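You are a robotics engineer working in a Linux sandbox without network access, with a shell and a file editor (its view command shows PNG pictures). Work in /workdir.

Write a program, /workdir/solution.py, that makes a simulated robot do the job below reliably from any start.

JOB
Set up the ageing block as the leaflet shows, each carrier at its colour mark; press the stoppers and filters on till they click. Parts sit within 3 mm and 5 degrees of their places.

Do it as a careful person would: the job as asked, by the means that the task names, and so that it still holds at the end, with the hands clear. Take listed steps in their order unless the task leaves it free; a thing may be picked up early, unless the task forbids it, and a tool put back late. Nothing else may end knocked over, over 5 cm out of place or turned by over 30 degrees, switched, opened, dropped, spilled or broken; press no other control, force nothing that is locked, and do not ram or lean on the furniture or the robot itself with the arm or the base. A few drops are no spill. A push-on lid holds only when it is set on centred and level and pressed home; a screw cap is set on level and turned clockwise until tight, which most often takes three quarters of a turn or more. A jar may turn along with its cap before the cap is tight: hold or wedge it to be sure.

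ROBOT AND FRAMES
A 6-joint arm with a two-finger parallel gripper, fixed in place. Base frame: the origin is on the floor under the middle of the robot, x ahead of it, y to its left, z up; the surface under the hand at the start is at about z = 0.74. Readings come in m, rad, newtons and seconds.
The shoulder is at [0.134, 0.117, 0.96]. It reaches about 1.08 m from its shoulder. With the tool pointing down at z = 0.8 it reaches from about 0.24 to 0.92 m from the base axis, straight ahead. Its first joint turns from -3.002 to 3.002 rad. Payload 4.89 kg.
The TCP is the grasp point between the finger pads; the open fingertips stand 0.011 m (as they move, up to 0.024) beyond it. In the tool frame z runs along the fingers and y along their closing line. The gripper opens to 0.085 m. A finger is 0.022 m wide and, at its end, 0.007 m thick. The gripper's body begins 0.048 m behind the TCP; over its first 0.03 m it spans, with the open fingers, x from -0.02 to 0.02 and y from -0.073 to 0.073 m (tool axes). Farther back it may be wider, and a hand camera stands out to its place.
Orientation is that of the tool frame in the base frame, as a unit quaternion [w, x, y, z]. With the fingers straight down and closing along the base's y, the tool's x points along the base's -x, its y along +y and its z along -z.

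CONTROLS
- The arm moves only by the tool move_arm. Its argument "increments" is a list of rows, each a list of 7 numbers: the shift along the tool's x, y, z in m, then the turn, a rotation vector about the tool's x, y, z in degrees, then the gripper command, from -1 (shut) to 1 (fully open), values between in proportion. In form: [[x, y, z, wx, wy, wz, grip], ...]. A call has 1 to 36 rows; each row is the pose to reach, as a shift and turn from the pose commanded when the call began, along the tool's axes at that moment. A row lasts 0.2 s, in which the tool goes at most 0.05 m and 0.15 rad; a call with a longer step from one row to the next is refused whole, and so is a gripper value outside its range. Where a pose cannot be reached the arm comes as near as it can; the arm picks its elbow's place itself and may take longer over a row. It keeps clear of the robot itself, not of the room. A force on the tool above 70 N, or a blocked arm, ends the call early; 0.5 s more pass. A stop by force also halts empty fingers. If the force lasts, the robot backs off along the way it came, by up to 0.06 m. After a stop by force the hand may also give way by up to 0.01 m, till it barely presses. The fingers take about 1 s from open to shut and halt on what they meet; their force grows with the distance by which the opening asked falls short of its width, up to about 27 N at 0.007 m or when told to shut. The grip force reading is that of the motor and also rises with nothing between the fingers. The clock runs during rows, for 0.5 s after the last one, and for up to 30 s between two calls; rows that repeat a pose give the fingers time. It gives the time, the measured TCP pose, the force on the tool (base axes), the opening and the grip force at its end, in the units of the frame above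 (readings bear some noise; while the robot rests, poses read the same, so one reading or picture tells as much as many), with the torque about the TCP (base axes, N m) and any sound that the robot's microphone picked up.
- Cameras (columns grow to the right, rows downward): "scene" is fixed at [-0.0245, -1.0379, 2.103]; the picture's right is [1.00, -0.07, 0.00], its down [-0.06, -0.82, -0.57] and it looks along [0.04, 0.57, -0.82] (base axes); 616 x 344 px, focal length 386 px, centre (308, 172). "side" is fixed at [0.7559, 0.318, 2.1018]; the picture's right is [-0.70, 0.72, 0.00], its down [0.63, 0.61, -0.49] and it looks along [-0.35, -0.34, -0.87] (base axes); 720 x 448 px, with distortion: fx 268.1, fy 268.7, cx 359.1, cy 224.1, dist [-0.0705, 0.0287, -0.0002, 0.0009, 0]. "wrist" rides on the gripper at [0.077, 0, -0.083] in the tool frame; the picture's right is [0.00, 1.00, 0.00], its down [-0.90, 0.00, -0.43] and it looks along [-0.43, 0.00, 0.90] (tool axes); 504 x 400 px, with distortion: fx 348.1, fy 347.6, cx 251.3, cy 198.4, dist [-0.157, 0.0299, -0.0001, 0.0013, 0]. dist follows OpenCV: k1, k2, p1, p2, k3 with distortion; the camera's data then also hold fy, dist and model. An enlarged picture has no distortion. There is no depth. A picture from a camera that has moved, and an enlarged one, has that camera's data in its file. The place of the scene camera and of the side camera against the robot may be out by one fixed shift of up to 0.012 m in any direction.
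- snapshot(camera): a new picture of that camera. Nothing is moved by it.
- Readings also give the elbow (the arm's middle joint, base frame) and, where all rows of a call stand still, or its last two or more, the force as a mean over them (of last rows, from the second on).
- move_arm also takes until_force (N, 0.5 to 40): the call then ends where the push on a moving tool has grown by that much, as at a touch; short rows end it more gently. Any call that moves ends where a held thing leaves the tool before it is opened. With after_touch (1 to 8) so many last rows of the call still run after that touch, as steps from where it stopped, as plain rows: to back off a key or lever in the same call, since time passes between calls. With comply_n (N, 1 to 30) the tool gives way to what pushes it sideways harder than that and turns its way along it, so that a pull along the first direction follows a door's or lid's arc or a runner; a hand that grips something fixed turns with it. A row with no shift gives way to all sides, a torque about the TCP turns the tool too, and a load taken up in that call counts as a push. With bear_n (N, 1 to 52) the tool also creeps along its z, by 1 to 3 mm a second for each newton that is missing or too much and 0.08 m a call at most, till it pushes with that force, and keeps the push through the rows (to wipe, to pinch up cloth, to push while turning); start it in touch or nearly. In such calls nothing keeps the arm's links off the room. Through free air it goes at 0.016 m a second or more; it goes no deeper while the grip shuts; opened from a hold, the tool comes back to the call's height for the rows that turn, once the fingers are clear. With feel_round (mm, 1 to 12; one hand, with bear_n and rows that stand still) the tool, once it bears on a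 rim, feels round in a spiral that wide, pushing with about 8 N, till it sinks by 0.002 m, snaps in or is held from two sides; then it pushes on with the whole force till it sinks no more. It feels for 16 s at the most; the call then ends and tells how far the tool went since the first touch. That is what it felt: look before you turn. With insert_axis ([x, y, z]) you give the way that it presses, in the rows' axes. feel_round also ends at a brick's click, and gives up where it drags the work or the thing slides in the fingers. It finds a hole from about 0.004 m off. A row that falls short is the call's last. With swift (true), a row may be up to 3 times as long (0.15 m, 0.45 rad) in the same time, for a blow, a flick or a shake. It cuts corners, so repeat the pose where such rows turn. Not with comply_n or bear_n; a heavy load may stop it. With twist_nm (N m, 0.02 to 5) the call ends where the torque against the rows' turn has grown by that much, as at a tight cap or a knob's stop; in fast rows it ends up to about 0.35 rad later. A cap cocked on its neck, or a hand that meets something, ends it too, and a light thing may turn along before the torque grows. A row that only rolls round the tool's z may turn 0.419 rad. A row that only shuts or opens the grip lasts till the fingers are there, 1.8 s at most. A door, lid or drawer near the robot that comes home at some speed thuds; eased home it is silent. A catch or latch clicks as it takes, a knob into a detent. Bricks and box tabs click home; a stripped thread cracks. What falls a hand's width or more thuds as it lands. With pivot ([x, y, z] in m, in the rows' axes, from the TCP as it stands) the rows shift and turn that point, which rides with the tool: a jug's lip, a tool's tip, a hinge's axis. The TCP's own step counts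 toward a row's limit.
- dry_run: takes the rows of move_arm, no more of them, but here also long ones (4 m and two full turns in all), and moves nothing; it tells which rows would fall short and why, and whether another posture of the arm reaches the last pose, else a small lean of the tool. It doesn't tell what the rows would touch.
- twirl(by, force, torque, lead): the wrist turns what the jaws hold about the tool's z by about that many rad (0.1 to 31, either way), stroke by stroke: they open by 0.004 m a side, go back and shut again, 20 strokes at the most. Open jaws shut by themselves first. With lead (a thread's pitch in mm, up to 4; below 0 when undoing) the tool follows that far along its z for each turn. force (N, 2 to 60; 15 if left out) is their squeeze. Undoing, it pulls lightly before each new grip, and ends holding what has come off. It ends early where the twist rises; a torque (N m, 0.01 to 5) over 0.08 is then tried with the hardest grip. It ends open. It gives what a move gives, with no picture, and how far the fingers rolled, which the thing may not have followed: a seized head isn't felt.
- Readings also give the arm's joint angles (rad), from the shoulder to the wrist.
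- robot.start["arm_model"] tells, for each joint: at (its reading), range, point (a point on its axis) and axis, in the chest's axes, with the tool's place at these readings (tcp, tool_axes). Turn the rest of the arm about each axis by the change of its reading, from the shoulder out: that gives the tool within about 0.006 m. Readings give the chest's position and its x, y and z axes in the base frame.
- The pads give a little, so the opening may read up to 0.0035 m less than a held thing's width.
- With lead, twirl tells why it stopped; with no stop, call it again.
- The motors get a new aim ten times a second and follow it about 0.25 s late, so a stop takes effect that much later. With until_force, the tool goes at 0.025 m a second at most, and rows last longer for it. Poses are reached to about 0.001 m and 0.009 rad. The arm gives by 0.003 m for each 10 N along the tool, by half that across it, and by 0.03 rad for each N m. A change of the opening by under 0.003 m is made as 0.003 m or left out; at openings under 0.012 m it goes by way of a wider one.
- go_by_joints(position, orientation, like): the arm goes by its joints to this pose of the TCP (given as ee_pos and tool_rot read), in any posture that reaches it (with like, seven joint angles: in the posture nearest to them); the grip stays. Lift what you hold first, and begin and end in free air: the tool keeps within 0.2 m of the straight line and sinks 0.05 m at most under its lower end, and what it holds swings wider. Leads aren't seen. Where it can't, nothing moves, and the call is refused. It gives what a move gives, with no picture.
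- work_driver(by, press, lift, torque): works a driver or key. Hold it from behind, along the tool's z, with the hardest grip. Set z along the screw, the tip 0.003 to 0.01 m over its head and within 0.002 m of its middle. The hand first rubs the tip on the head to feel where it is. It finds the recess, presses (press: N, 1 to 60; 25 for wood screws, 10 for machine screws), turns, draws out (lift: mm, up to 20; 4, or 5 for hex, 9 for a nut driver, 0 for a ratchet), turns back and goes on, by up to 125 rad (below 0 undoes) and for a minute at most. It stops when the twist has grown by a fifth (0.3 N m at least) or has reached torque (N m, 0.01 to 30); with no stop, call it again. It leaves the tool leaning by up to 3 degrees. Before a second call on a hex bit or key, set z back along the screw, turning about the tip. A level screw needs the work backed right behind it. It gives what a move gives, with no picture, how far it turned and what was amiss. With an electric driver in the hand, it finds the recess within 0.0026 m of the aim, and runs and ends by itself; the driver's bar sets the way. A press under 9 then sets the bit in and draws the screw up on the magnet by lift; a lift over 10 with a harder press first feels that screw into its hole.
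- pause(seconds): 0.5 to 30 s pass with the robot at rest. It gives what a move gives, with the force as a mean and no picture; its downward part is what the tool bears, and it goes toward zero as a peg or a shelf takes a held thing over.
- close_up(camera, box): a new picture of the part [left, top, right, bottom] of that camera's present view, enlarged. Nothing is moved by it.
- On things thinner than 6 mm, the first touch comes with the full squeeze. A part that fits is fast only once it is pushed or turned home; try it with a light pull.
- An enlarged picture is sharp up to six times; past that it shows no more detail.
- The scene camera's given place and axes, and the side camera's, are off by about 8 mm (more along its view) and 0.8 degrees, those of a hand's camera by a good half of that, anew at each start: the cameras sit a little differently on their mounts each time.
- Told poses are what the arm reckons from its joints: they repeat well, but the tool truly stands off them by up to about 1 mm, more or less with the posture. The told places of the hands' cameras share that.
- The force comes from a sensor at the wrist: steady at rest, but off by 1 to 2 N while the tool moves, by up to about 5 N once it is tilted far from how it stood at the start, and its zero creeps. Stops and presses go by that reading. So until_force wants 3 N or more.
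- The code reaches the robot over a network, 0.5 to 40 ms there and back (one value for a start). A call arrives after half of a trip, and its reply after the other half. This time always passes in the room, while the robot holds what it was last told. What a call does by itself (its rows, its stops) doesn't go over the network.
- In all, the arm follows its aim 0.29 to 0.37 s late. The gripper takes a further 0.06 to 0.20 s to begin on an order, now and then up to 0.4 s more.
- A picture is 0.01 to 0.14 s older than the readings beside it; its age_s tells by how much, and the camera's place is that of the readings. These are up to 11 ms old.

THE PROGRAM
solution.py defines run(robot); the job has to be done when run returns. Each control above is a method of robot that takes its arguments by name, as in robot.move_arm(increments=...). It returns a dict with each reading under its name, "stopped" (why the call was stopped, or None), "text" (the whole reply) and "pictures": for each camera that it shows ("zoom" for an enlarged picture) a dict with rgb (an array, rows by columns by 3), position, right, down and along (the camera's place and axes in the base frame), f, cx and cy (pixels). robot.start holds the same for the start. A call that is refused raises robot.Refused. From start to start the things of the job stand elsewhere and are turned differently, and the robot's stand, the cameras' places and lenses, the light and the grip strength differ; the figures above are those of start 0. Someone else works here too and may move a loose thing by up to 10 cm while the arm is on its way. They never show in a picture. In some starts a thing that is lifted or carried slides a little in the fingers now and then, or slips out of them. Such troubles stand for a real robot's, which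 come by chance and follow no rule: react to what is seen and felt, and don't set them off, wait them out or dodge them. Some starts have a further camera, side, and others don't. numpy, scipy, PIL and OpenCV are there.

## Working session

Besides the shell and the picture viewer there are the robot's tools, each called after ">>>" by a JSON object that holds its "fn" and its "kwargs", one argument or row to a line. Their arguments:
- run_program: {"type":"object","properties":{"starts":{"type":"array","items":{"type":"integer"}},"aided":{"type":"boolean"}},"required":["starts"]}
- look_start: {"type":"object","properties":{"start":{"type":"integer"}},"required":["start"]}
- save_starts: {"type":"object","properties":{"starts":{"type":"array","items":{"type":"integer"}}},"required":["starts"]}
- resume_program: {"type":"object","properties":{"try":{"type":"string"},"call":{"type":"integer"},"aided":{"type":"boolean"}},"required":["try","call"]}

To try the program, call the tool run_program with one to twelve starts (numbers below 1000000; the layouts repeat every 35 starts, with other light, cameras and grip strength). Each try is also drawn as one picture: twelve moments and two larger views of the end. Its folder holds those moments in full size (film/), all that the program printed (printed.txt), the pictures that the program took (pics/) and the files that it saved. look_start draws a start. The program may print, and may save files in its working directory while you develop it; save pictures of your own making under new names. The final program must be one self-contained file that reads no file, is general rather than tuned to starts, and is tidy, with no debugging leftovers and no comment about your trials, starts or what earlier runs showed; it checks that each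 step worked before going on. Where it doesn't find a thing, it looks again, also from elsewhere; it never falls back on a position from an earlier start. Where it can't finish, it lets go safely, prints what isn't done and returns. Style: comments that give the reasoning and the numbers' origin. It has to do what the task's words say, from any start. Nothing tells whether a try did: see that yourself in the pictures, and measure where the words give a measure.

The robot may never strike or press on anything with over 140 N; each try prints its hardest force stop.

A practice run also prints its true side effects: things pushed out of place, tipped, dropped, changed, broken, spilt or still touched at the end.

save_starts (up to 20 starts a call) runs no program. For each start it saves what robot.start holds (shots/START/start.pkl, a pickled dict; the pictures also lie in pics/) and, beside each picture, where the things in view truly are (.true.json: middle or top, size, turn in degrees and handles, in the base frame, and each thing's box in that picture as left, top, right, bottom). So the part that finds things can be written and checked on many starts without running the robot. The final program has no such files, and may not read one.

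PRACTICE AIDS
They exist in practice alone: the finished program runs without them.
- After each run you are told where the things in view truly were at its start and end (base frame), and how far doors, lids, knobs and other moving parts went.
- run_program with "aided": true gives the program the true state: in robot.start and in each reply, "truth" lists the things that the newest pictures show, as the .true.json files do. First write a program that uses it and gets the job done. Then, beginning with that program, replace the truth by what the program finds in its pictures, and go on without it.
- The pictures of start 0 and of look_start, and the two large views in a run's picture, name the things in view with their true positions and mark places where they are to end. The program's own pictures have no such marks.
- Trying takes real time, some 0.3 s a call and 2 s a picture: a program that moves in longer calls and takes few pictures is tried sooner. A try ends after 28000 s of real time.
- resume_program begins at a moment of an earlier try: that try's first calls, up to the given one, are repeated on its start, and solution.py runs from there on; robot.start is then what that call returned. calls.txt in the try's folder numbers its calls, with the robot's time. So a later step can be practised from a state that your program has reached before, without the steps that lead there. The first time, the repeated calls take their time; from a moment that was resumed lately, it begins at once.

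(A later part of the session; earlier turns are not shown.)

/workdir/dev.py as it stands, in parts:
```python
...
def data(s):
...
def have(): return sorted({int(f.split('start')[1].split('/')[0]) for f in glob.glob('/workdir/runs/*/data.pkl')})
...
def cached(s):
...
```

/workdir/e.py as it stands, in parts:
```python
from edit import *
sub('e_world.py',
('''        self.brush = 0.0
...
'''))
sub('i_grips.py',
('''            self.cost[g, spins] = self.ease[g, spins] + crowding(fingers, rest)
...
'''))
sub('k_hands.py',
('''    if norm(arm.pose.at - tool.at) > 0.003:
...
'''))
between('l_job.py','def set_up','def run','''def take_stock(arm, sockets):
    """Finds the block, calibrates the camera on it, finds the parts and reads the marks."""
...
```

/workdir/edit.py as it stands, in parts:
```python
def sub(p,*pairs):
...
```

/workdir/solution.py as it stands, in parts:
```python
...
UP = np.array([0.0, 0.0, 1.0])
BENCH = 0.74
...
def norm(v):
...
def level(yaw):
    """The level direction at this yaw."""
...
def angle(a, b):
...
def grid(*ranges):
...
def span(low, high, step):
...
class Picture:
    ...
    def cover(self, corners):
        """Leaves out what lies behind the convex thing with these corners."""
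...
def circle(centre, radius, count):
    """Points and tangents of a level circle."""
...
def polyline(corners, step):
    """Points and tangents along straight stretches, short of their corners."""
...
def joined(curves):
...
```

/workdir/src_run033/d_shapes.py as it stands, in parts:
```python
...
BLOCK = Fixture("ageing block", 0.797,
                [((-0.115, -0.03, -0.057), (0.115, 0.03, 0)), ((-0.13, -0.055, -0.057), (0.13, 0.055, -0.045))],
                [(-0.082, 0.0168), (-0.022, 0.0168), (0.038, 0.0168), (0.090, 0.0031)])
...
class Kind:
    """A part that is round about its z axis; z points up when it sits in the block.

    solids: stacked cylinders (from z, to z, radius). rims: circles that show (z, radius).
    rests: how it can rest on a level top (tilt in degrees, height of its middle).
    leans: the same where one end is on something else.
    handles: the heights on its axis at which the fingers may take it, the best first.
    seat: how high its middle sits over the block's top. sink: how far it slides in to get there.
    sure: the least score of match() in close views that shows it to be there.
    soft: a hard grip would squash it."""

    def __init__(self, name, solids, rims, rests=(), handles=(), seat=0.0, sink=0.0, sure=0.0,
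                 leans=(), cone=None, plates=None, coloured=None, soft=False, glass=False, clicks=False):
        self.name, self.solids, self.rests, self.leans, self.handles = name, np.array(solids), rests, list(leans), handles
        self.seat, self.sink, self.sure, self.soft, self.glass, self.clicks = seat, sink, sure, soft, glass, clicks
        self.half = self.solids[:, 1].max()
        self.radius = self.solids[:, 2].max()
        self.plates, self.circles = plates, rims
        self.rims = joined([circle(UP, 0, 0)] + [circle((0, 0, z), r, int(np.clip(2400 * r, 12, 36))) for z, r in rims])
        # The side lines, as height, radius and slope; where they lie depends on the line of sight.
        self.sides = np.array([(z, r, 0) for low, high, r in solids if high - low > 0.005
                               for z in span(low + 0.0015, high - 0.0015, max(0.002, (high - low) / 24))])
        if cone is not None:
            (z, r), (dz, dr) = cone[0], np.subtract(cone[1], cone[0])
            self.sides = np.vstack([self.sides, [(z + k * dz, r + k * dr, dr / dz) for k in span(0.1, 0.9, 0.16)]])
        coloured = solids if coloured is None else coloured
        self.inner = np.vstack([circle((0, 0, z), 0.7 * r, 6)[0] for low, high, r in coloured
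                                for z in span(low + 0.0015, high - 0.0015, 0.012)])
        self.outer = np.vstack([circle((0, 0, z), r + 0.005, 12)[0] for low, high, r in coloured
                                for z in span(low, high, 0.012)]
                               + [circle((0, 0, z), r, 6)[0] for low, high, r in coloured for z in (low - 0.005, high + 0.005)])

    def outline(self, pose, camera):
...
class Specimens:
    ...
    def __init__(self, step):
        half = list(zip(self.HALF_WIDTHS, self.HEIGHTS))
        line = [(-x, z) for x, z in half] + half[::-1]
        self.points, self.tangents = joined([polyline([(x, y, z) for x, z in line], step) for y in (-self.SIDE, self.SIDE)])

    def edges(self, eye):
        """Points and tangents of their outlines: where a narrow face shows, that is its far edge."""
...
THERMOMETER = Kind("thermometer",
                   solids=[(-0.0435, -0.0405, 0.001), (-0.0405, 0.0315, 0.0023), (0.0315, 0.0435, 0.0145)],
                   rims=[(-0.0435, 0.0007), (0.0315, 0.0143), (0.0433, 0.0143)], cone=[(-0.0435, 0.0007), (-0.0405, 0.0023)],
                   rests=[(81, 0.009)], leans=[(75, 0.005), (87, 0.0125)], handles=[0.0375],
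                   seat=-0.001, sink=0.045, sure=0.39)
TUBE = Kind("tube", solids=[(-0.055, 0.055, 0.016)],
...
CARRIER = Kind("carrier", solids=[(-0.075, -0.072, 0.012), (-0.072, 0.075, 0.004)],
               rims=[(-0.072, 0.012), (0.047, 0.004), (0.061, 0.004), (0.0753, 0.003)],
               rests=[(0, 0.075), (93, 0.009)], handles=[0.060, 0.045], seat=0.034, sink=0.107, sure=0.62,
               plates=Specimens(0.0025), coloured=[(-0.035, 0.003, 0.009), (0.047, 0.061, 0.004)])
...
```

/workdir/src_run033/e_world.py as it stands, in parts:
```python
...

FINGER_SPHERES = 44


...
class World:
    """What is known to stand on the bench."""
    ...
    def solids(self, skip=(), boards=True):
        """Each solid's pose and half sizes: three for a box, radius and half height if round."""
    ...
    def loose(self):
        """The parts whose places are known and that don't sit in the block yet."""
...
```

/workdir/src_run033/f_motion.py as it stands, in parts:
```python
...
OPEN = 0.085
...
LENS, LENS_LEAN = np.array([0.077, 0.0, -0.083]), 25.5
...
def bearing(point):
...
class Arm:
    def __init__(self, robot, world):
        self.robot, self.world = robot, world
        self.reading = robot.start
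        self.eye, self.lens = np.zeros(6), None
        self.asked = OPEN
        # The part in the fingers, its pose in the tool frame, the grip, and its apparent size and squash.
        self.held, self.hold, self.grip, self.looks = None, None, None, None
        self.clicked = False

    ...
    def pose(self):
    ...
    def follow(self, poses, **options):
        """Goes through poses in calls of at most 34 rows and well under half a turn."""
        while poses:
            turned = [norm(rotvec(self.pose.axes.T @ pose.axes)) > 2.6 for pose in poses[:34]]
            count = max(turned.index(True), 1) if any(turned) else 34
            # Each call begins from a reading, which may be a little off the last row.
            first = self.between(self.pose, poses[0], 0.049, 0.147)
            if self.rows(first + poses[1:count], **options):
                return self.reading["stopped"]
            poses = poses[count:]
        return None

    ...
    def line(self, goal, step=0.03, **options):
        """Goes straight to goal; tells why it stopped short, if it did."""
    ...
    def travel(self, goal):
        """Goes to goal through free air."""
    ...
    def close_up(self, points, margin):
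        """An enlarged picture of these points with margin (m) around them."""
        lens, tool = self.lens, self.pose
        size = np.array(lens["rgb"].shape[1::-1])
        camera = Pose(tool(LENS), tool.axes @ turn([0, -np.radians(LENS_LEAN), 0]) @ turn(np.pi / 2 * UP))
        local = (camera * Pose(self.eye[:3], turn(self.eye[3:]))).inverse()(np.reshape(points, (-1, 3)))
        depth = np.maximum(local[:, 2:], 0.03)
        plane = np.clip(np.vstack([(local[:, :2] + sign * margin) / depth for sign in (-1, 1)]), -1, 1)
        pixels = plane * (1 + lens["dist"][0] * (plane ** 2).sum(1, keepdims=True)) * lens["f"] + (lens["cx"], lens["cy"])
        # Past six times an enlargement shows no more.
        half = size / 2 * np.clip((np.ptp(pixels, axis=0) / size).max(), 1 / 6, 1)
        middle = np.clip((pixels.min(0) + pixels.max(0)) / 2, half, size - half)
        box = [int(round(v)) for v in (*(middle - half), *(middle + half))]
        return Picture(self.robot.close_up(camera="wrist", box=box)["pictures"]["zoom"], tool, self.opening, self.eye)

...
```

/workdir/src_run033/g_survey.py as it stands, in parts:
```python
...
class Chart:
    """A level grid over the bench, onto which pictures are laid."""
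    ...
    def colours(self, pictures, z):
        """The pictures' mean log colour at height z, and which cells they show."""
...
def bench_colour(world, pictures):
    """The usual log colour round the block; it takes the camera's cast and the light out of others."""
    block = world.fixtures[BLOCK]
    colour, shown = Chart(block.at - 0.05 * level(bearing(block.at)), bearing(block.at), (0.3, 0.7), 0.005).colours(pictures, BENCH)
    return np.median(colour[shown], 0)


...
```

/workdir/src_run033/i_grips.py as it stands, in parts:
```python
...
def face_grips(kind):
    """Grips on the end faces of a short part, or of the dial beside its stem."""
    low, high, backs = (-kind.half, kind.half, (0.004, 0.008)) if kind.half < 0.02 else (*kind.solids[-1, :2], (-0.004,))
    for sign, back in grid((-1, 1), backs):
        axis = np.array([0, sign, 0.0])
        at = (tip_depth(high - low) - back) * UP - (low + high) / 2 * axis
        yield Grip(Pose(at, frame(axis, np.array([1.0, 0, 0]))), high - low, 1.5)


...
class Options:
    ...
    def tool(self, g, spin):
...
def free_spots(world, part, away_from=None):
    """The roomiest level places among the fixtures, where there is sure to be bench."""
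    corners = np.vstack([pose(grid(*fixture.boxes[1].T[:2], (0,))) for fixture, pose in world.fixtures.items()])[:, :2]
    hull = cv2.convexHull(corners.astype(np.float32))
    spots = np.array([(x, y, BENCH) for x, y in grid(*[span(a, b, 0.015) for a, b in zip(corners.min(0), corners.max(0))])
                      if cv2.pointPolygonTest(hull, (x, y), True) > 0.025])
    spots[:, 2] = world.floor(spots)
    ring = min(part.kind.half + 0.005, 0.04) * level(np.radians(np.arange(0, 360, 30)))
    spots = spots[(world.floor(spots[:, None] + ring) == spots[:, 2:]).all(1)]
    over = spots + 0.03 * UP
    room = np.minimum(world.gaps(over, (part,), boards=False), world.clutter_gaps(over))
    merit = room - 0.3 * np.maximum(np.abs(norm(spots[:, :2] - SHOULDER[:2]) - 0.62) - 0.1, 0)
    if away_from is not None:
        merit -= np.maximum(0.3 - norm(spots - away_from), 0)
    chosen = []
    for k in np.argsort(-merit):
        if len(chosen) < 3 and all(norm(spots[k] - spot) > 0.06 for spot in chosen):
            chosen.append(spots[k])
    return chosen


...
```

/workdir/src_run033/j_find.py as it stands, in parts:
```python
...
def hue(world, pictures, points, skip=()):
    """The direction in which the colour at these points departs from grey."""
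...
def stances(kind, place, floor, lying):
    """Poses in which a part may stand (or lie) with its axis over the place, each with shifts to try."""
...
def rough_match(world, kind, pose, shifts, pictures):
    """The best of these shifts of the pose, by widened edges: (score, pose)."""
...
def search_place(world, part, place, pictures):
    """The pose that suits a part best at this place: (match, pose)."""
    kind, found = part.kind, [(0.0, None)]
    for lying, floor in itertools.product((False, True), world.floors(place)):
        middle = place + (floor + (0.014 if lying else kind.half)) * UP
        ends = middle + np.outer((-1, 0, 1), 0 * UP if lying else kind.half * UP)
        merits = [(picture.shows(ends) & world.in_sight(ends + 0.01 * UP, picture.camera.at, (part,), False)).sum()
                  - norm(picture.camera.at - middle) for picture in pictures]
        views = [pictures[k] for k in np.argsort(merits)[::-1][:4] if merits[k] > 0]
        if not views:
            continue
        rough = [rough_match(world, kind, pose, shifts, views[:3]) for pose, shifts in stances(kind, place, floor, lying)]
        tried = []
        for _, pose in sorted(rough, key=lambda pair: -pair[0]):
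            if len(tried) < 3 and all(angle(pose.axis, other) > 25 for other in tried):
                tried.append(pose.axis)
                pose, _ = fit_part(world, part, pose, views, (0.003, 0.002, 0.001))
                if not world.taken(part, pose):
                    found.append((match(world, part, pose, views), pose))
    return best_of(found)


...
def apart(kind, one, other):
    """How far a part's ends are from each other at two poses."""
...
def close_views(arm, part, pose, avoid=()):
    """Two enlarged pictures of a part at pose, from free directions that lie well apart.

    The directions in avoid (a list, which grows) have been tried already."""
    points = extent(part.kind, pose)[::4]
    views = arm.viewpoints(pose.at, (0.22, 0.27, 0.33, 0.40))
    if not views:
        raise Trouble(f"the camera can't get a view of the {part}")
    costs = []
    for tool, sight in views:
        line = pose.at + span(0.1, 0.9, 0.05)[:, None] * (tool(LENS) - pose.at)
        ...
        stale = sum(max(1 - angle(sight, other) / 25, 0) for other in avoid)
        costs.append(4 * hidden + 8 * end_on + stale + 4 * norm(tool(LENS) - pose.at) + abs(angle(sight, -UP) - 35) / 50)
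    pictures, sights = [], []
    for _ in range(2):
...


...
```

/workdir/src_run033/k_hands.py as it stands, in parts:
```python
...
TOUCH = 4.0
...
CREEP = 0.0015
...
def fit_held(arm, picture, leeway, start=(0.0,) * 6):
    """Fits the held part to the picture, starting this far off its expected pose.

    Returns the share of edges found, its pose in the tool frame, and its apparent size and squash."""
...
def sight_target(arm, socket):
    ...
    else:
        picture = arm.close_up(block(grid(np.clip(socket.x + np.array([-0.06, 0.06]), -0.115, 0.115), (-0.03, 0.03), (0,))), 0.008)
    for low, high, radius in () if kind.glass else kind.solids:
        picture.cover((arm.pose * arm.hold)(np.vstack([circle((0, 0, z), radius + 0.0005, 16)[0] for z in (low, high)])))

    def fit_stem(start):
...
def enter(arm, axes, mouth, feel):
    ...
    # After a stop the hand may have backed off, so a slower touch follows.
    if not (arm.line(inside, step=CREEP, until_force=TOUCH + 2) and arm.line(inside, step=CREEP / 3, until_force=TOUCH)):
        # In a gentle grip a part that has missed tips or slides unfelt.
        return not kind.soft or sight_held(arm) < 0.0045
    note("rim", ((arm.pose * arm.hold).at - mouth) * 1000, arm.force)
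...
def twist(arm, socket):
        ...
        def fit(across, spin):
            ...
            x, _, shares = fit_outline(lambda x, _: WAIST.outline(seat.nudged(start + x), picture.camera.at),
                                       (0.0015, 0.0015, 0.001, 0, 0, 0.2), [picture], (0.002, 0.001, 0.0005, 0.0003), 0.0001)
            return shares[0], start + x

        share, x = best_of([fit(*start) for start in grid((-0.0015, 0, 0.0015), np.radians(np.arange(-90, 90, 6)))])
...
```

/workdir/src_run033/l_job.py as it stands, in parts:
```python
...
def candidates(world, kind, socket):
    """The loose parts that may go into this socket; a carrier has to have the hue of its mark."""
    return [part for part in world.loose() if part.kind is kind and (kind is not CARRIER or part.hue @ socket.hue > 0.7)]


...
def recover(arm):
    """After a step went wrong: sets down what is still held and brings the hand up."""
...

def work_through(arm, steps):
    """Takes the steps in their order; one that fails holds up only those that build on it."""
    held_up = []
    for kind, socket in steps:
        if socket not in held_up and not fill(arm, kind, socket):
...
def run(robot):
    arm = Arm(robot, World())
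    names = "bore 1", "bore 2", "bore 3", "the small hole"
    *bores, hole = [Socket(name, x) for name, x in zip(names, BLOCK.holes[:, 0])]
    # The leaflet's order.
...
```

View /workdir/pics/m.png

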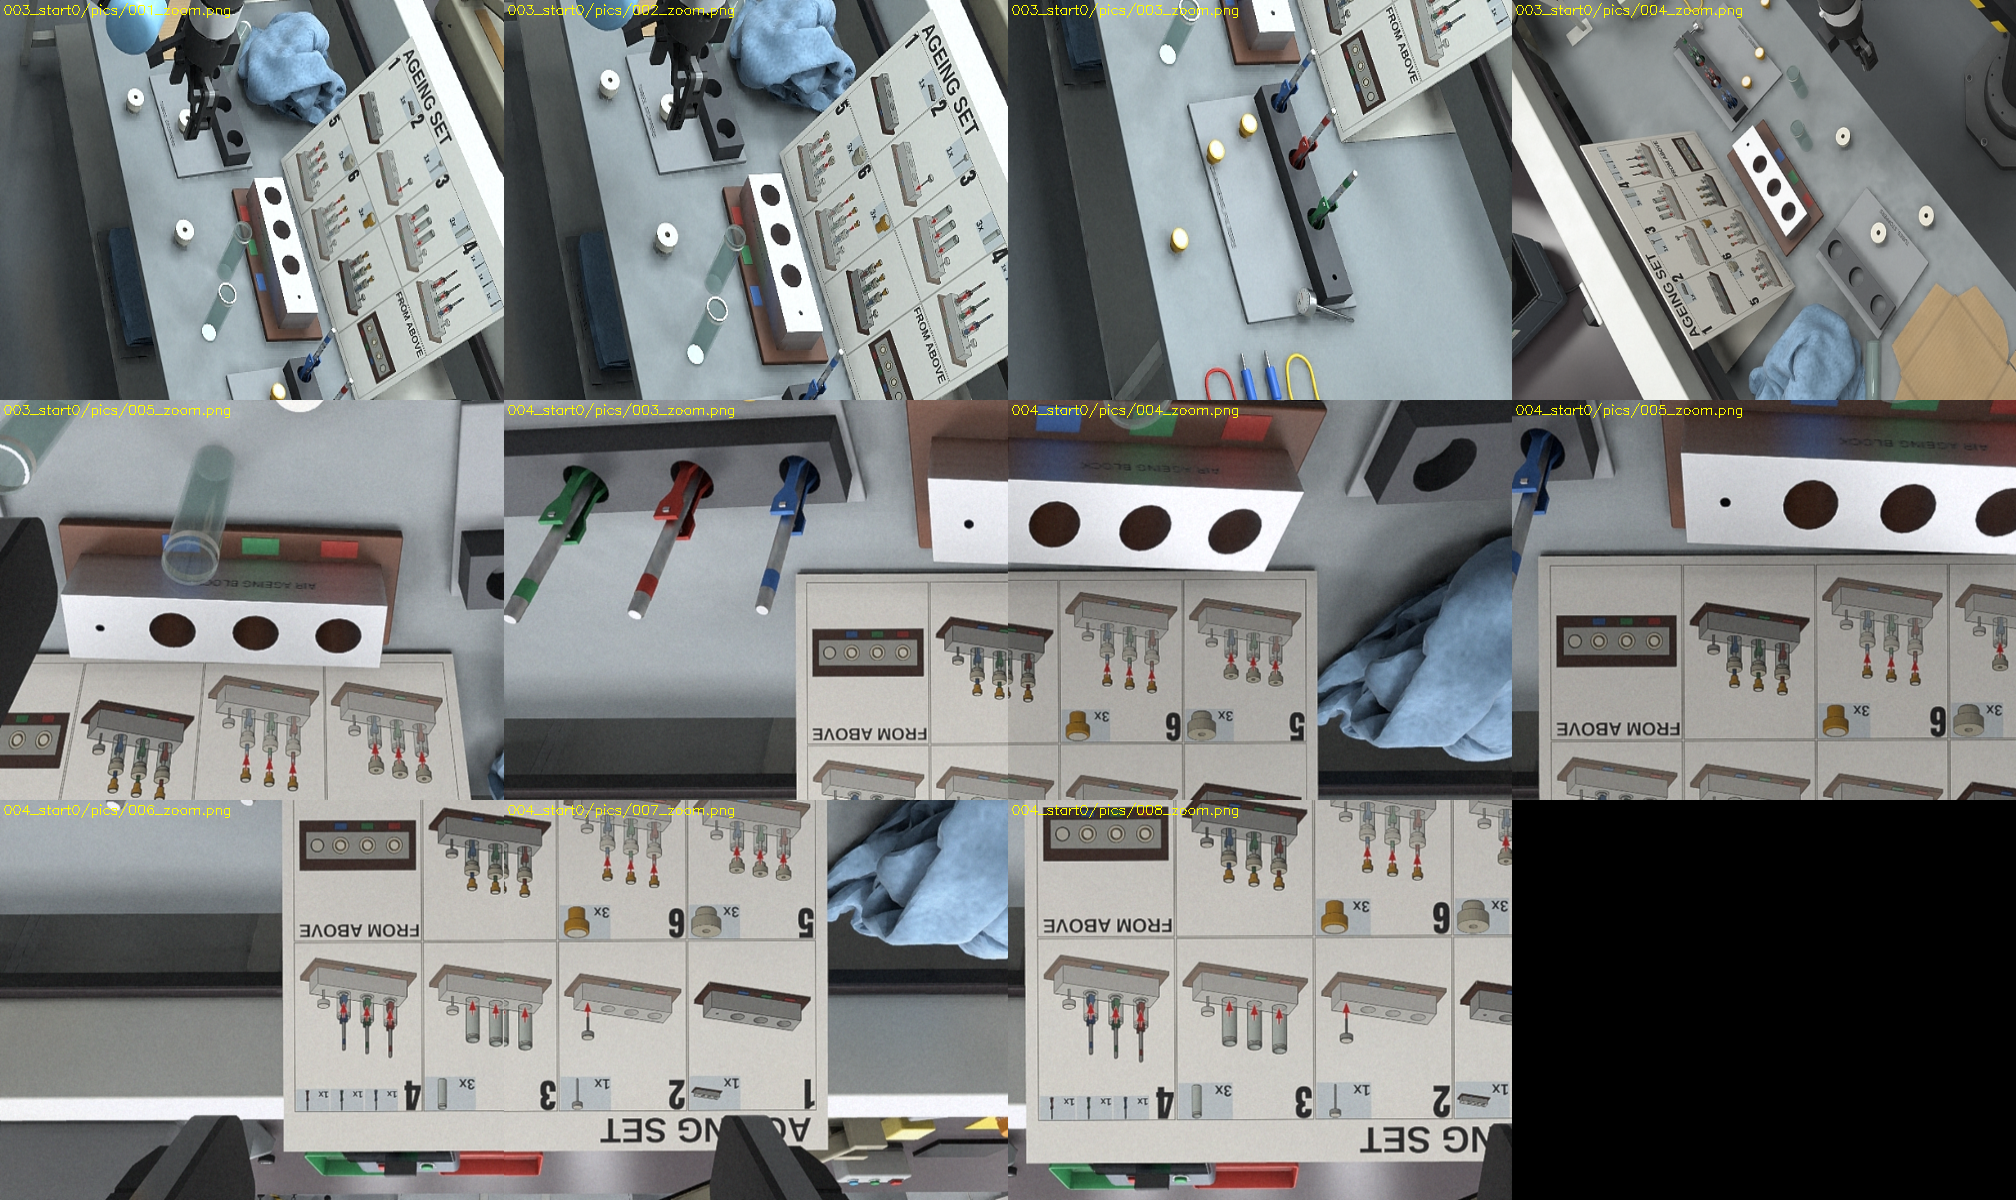

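```bash
cd /workdir; cat > t_hue.py <<'E'
from dev import *
lo=[];hi=[]
for s in have():
    D=data(s); w,_=cached(s); pics=D['far']+D['near']; w.bench_colour=bench_colour(w,pics)
    marks=[hue(w,D['cal']+pics,w.fixtures[BLOCK](grid(x+span(-.008,.008,.004),(-.046,-.043,-.040),(-.045,)))) for x in BLOCK.holes[:3,0]]
    hs=[hue(w,P,p.pose(CARRIER.inner),(p,)) for p,(t,P) in zip(w.parts,D['close']) if p.kind is CARRIER]
    M=np.sort(np.array(hs)@np.array(marks).T,1); lo.append(M[:,2].min()); hi.append(M[:,1].max())
print(np.sort(lo)[:5],np.sort(hi)[-5:])
E
python3 t_hue.py
python3 - <<'E'
from edit import *
sub('d_shapes.py',
("""        self.name, self.solids, self.rests, self.leans, self.handles = name, np.array(solids), rests, list(leans), handles
""","""        self.name, self.solids, self.handles = name, np.array(solids), handles
        self.rests, self.leans = list(rests), list(leans)
"""),
("""        self.outer = np.vstack([circle((0, 0, z), r + 0.005, 12)[0] for low, high, r in coloured
                                for z in span(low, high, 0.012)]
                               + [circle((0, 0, z), r, 6)[0] for low, high, r in coloured for z in (low - 0.005, high + 0.005)])
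""","""        beside = [circle((0, 0, z), r + 0.005, 12)[0] for low, high, r in coloured for z in span(low, high, 0.012)]
        beyond = [circle((0, 0, z), r, 6)[0] for low, high, r in coloured for z in (low - 0.005, high + 0.005)]
        self.outer = np.vstack(beside + beyond)
"""),
("""        self.points, self.tangents = joined([polyline([(x, y, z) for x, z in line], step) for y in (-self.SIDE, self.SIDE)])
""","""        self.points, self.tangents = joined([polyline([(x, y, z) for x, z in line], step)
                                             for y in (-self.SIDE, self.SIDE)])
"""),
("""(0.0433, 0.0143)], cone=[(-0.0435, 0.0007), (-0.0405, 0.0023)],
""","""(0.0433, 0.0143)],
                   cone=[(-0.0435, 0.0007), (-0.0405, 0.0023)],
"""),
("""    soft: a hard grip would squash it.\"\"\"
""","""    cone: the two circles of a pointed end. plates: flat pieces that it carries.
    coloured: the stretches that have its colour (like solids), if not all of it has.
    soft: a hard grip would squash it. glass: it can be seen through. clicks: it snaps home.\"\"\"
"""))
sub('e_world.py',("FINGER_SPHERES = 44\n","# Of those spheres each finger has 22.\nFINGER_SPHERES = 44\n"))
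sub('f_motion.py',
("""        pixels = plane * (1 + lens["dist"][0] * (plane ** 2).sum(1, keepdims=True)) * lens["f"] + (lens["cx"], lens["cy"])
""","""        distorted = plane * (1 + lens["dist"][0] * (plane ** 2).sum(1, keepdims=True))
        pixels = distorted * lens["f"] + (lens["cx"], lens["cy"])
"""),
("""        self.eye, self.lens = np.zeros(6), None
        self.asked = OPEN
""","""        # The camera's error on its mount, its latest data, and the opening last asked of the fingers.
        self.eye, self.lens, self.asked = np.zeros(6), None, OPEN
"""),
("""            # Each call begins from a reading, which may be a little off the last row.
""","""            # Each call begins from a reading, which may be a little off the last row; a row may
            # go 0.05 m and 0.15 rad at most.
"""))
sub('g_survey.py',
("""    colour, shown = Chart(block.at - 0.05 * level(bearing(block.at)), bearing(block.at), (0.3, 0.7), 0.005).colours(pictures, BENCH)
""","""    chart = Chart(block.at - 0.05 * level(bearing(block.at)), bearing(block.at), (0.3, 0.7), 0.005)
    colour, shown = chart.colours(pictures, BENCH)
"""))
sub('i_grips.py',
("""    low, high, backs = (-kind.half, kind.half, (0.004, 0.008)) if kind.half < 0.02 else (*kind.solids[-1, :2], (-0.004,))
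    for sign, back in grid((-1, 1), backs):
""","""    low, high = kind.solids[-1, :2] if kind is THERMOMETER else (-kind.half, kind.half)
    for sign, back in grid((-1, 1), [-0.004] if kind is THERMOMETER else [0.004, 0.008]):
"""),
("""    corners = np.vstack([pose(grid(*fixture.boxes[1].T[:2], (0,))) for fixture, pose in world.fixtures.items()])[:, :2]
    hull = cv2.convexHull(corners.astype(np.float32))
    spots = np.array([(x, y, BENCH) for x, y in grid(*[span(a, b, 0.015) for a, b in zip(corners.min(0), corners.max(0))])
                      if cv2.pointPolygonTest(hull, (x, y), True) > 0.025])
""","""    corners = np.vstack([pose(grid(*fixture.boxes[1].T[:2], (0,))) for fixture, pose in world.fixtures.items()])[:, :2]
    hull = cv2.convexHull(corners.astype(np.float32))
    places = grid(*[span(low, high, 0.015) for low, high in zip(corners.min(0), corners.max(0))])
    spots = np.array([(x, y, BENCH) for x, y in places if cv2.pointPolygonTest(hull, (x, y), True) > 0.025])
"""))
sub('j_find.py',
("""        rough = [rough_match(world, kind, pose, shifts, views[:3]) for pose, shifts in stances(kind, place, floor, lying)]
""","""        rough = [rough_match(world, kind, *stance, views[:3]) for stance in stances(kind, place, floor, lying)]
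"""),
("""        costs.append(4 * hidden + 8 * end_on + stale + 4 * norm(tool(LENS) - pose.at) + abs(angle(sight, -UP) - 35) / 50)
""","""        slant = abs(angle(sight, -UP) - 35) / 50
        costs.append(4 * hidden + 8 * end_on + stale + slant + 4 * norm(tool(LENS) - pose.at))
"""))
sub('k_hands.py',
("""        picture = arm.close_up(block(grid(np.clip(socket.x + np.array([-0.06, 0.06]), -0.115, 0.115), (-0.03, 0.03), (0,))), 0.008)
    for low, high, radius in () if kind.glass else kind.solids:
        picture.cover((arm.pose * arm.hold)(np.vstack([circle((0, 0, z), radius + 0.0005, 16)[0] for z in (low, high)])))
""","""        stretch = np.clip([socket.x - 0.06, socket.x + 0.06], -0.115, 0.115)
        picture = arm.close_up(block(grid(stretch, (-0.03, 0.03), (0,))), 0.008)
    for low, high, radius in () if kind.glass else kind.solids:
        rims = np.vstack([circle((0, 0, z), radius + 0.0005, 16)[0] for z in (low, high)])
        picture.cover((arm.pose * arm.hold)(rims))
"""),
("""    if not (arm.line(inside, step=CREEP, until_force=TOUCH + 2) and arm.line(inside, step=CREEP / 3, until_force=TOUCH)):
""","""    if not (arm.line(inside, step=CREEP, until_force=TOUCH + 2)
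            and arm.line(inside, step=CREEP / 3, until_force=TOUCH)):
"""),
("""                                       (0.0015, 0.0015, 0.001, 0, 0, 0.2), [picture], (0.002, 0.001, 0.0005, 0.0003), 0.0001)
""","""                                       (0.0015, 0.0015, 0.001, 0, 0, 0.2), [picture],
                                       (0.002, 0.001, 0.0005, 0.0003), noise=0.0001)
"""),
("""    \"\"\"Fits the held part to the picture, starting this far off its expected pose.
""","""    \"\"\"Fits the held part to the picture, beginning this far (shifts and turns) off its expected pose.
"""))
sub('l_job.py',
("""    return [part for part in world.loose() if part.kind is kind and (kind is not CARRIER or part.hue @ socket.hue > 0.7)]
""","""    parts = [part for part in world.loose() if part.kind is kind]
    # Hues are unit vectors: 0.7 allows 45 degrees, and red, green and blue lie about 120 apart.
    return [part for part in parts if kind is not CARRIER or part.hue @ socket.hue > 0.7]
"""),
("""    arm = Arm(robot, World())
""","""    arm = Arm(robot, World())
    home = arm.pose
"""),
("""            work_through(arm, steps)
            recover(arm)
""","""            work_through(arm, steps)
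            recover(arm)
            arm.travel(home)
"""))
E
./build.sh && awk 'length>120{print FNR": "length": "$0}' solution.py; python3 -m pyflakes solution.py 2>&1 | head; python3 - <<'E'
import ast,re
s=open('/workdir/solution.py').read(); t=ast.parse(s)
names=[n.name for n in ast.walk(t) if isinstance(n,(ast.FunctionDef,ast.ClassDef))]+[x.id for n in t.body if isinstance(n,ast.Assign) for tg in n.targets for x in ast.walk(tg) if isinstance(x,ast.Name)]
for n in set(names):
    if len(re.findall(r'\b'+n+r'\b',s))<2: print('unused',n)
for f in ast.walk(t):
    if isinstance(f,ast.FunctionDef):
        st={x.id for x in ast.walk(f) if isinstance(x,ast.Name) and isinstance(x.ctx,ast.Store)}|{a.arg for a in f.args.args}; ld={x.id for x in ast.walk(f) if isinstance(x,ast.Name) and isinstance(x.ctx,ast.Load)}
        if st-ld-{'_','self'}: print(f.name,st-ld-{'_','self'})
at=set(re.findall(r'self\.(\w+)',s))
for a in at:
    if len(re.findall(r'\.'+a+r'\b',s))<2: print('attr',a)
print(len(s.splitlines()))
E
```

```text
[0.9955 0.9961 0.9969 0.9973 0.9975] [0.317  0.3217 0.3277 0.328  0.3455]
python3.13: No module named pyflakes
unused on_level
unused __mul__
unused __call__
unused __str__
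sight_target {'world'}
attr lean
attr ray
attr goal
attr route
attr sharp_edges
2288
```

```bash
cd /workdir && cat build.sh && wc -l src/*.py && grep -n "on_level\|\.ray(\|def ray" src/*.py; grep -n "lean" src/*.py | head -50; grep -n "goal" src/*.py | head -60; grep -n "120 apart" -B3 -A3 src/*.py
```

```text
#!/bin/sh
# build.sh [driver]: solution.py = src/*.py + a practice driver, or without one the final program (notes stripped)
if [ -n "$1" ]; then cat src/*.py $1 > solution.py; else cat src/*.py | grep -v -e '^ *note(' -e '# dbg$' > solution.py; fi
python3 -m py_compile solution.py
    88 src/a_head.py
    62 src/b_arm.py
   223 src/c_picture.py
   205 src/d_shapes.py
   165 src/e_world.py
   204 src/f_motion.py
   194 src/g_survey.py
    73 src/h_clutter.py
   191 src/i_grips.py
   319 src/j_find.py
   398 src/k_hands.py
   188 src/l_job.py
  2310 total
src/c_picture.py:53:    def ray(self, pixels):
src/c_picture.py:57:    def on_level(self, pixels, z):
src/c_picture.py:59:        rays = self.ray(pixels)
src/d_shapes.py:43:    leans: the same where one end is on something else.
src/d_shapes.py:52:                 leans=(), cone=None, plates=None, coloured=None, soft=False, glass=False, clicks=False):
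src/d_shapes.py:54:        self.rests, self.leans = list(rests), list(leans)
src/d_shapes.py:153:                   rests=[(81, 0.009)], leans=[(75, 0.005), (87, 0.0125)], handles=[0.0375],
src/d_shapes.py:157:            rests=[(0, 0.055), (90, 0.016)], leans=[(40, 0.052), (52, 0.046), (64, 0.038), (77, 0.028)],
src/d_shapes.py:177:    """Axes whose z leans by tilt (degrees) toward yaw (rad)."""
src/f_motion.py:11:# The wrist camera in the tool frame, and its lean toward the fingers (from the robot's data).
src/f_motion.py:19:def hand_axes(yaw, lean):
src/f_motion.py:20:    """Fingers down, leaning by lean (degrees) toward yaw (rad), the camera on the other side."""
src/f_motion.py:21:    lean = np.radians(lean)
src/f_motion.py:22:    z = np.sin(lean)[..., None] * level(yaw) - np.cos(lean)[..., None] * UP
src/g_survey.py:124:def overlook(arm, yaw, radius, height, lean):
src/g_survey.py:126:    axes = hand_axes(yaw, lean)
src/i_grips.py:7:    and how far the tool leans from the part's axis (None if it is held by its end faces)."""
src/i_grips.py:9:    def __init__(self, hold, width, cost, lean=None):
src/i_grips.py:10:        self.hold, self.width, self.cost, self.lean = hold, width, cost, lean
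src/i_grips.py:12:        self.seating_cost = np.inf if lean is None else cost + (lean / 40) ** 2 + max(lean - 15, 0) / 10
src/i_grips.py:16:    """Grips across the part, the tool leaning to its axis by any angle."""
src/i_grips.py:20:    for lean, x, back in grid(span(-150, 150, 7.5), (-0.008, -0.004, 0.0, 0.004, 0.008) if short else (0.0,),
src/i_grips.py:22:        axis = np.array([np.sin(np.radians(lean)), 0, -np.cos(np.radians(lean))])
src/i_grips.py:32:            yield Grip(Pose(anchor - handle * axis, frame(axis, np.array([0, 1.0, 0]))), 2 * radius, cost, lean)
src/i_grips.py:181:    # A halt on the way is worth about as much as a grip that leans by 60 degrees.
src/j_find.py:88:    for tilt, height in kind.rests + kind.leans:
src/k_hands.py:87:    note("grip", part, arm.opening, grip.width, grip.lean, arm.reading["grasp_force"], arm.force)
src/k_hands.py:210:        # A tube may lean a little in its bore.
src/k_hands.py:211:        lean = socket.parts[TUBE].pose.axis * (TUBE.seat + TUBE.half) if TUBE in socket.parts else 0
src/k_hands.py:212:        mouth = seat.at + shift + lean
src/l_job.py:81:    note("plan", part, plan.cost, plan.seating, plan.grip.lean, angle(plan.pick.axis, -UP), angle(plan.drop.axis, -UP))
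src/f_motion.py:91:    def between(start, goal, step=0.04, swing=0.12):
src/f_motion.py:92:        shift, spin = goal.at - start.at, rotvec(goal.axes @ start.axes.T)
src/f_motion.py:96:    def line(self, goal, step=0.03, **options):
src/f_motion.py:97:        """Goes straight to goal; tells why it stopped short, if it did."""
src/f_motion.py:98:        return self.follow(self.between(self.pose, goal, step), **options)
src/f_motion.py:100:    def settle(self, goal, within=0.0003):
src/f_motion.py:101:        """Takes out what is left between the reading and goal."""
src/f_motion.py:103:            if norm(goal.at - self.pose.at) < within and norm(rotvec(goal.axes @ self.pose.axes.T)) < 0.003:
src/f_motion.py:105:            self.line(goal)
src/f_motion.py:133:    def route(self, goal):
src/f_motion.py:134:        """Joint angles along a way to goal: direct if that is clear, else by way of greater heights."""
src/f_motion.py:135:        start, end = inverse(self.pose.at, self.pose.axes)[0], inverse(goal.at, goal.axes)[0]
src/f_motion.py:139:            corners = [start, self.raised(self.pose, height), self.raised(goal, height), end]
src/f_motion.py:159:    def travel(self, goal):
src/f_motion.py:160:        """Goes to goal through free air."""
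src/f_motion.py:161:        at, axes, _ = forward(self.route(goal))
src/f_motion.py:162:        path, poses = [Pose(a, b) for a, b in zip(at, axes)] + [goal], [self.pose]
src/f_motion.py:166:        stopped = self.follow(poses[1:] + [goal])
src/i_grips.py:118:    """Where the tool takes a part (pick) and where it lets go (drop), the part then being at goal."""
src/i_grips.py:120:    def __init__(self, cost, grip=None, pick=None, drop=None, goal=None, seating=False):
src/i_grips.py:121:        self.cost, self.grip, self.pick, self.drop, self.goal, self.seating = cost, grip, pick, drop, goal, seating
src/i_grips.py:124:def plan_move(start, goal, seating, limit=np.inf, keyed=False):
src/i_grips.py:127:    bound, best = own + start.cost.min(1) + goal.cost.min(1), Plan(limit)
src/i_grips.py:133:        if own[g] + start.cost[g].min() + goal.cost[g].min() < best.cost:
src/i_grips.py:134:            goal.weigh(g)
src/i_grips.py:135:            total = own[g] + start.cost[g][:, None] + goal.cost[g] + barred
src/i_grips.py:138:                best = Plan(total[i, j], start.grips[g], start.tool(g, i), goal.tool(g, j), goal.pose, seating)
src/k_hands.py:140:def placing(arm, goal, rise, keyed=False):
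src/k_hands.py:141:    """The best pose of the tool that brings the held part to goal: (cost, pose)."""
src/k_hands.py:142:    options = Options(arm.world, arm.held, goal, rise, only=Grip(arm.hold, arm.grip.width, 0.0))
src/k_hands.py:149:def lower(arm, goal, beyond, force=TOUCH):
src/k_hands.py:150:    """Goes down to goal and up to beyond past it, creeping near it, till the part is borne."""
src/k_hands.py:151:    above = goal.shifted(0.005 * UP)
src/k_hands.py:154:    arm.line(goal.shifted(-beyond * UP), step=CREEP, until_force=force)
src/l_job.py-5-def candidates(world, kind, socket):
src/l_job.py-6-    """The loose parts that may go into this socket; a carrier has to have the hue of its mark."""
src/l_job.py-7-    parts = [part for part in world.loose() if part.kind is kind]
src/l_job.py:8:    # Hues are unit vectors: 0.7 allows 45 degrees, and red, green and blue lie about 120 apart.
src/l_job.py-9-    return [part for part in parts if kind is not CARRIER or part.hue @ socket.hue > 0.7]
src/l_job.py-10-
src/l_job.py-11-
```

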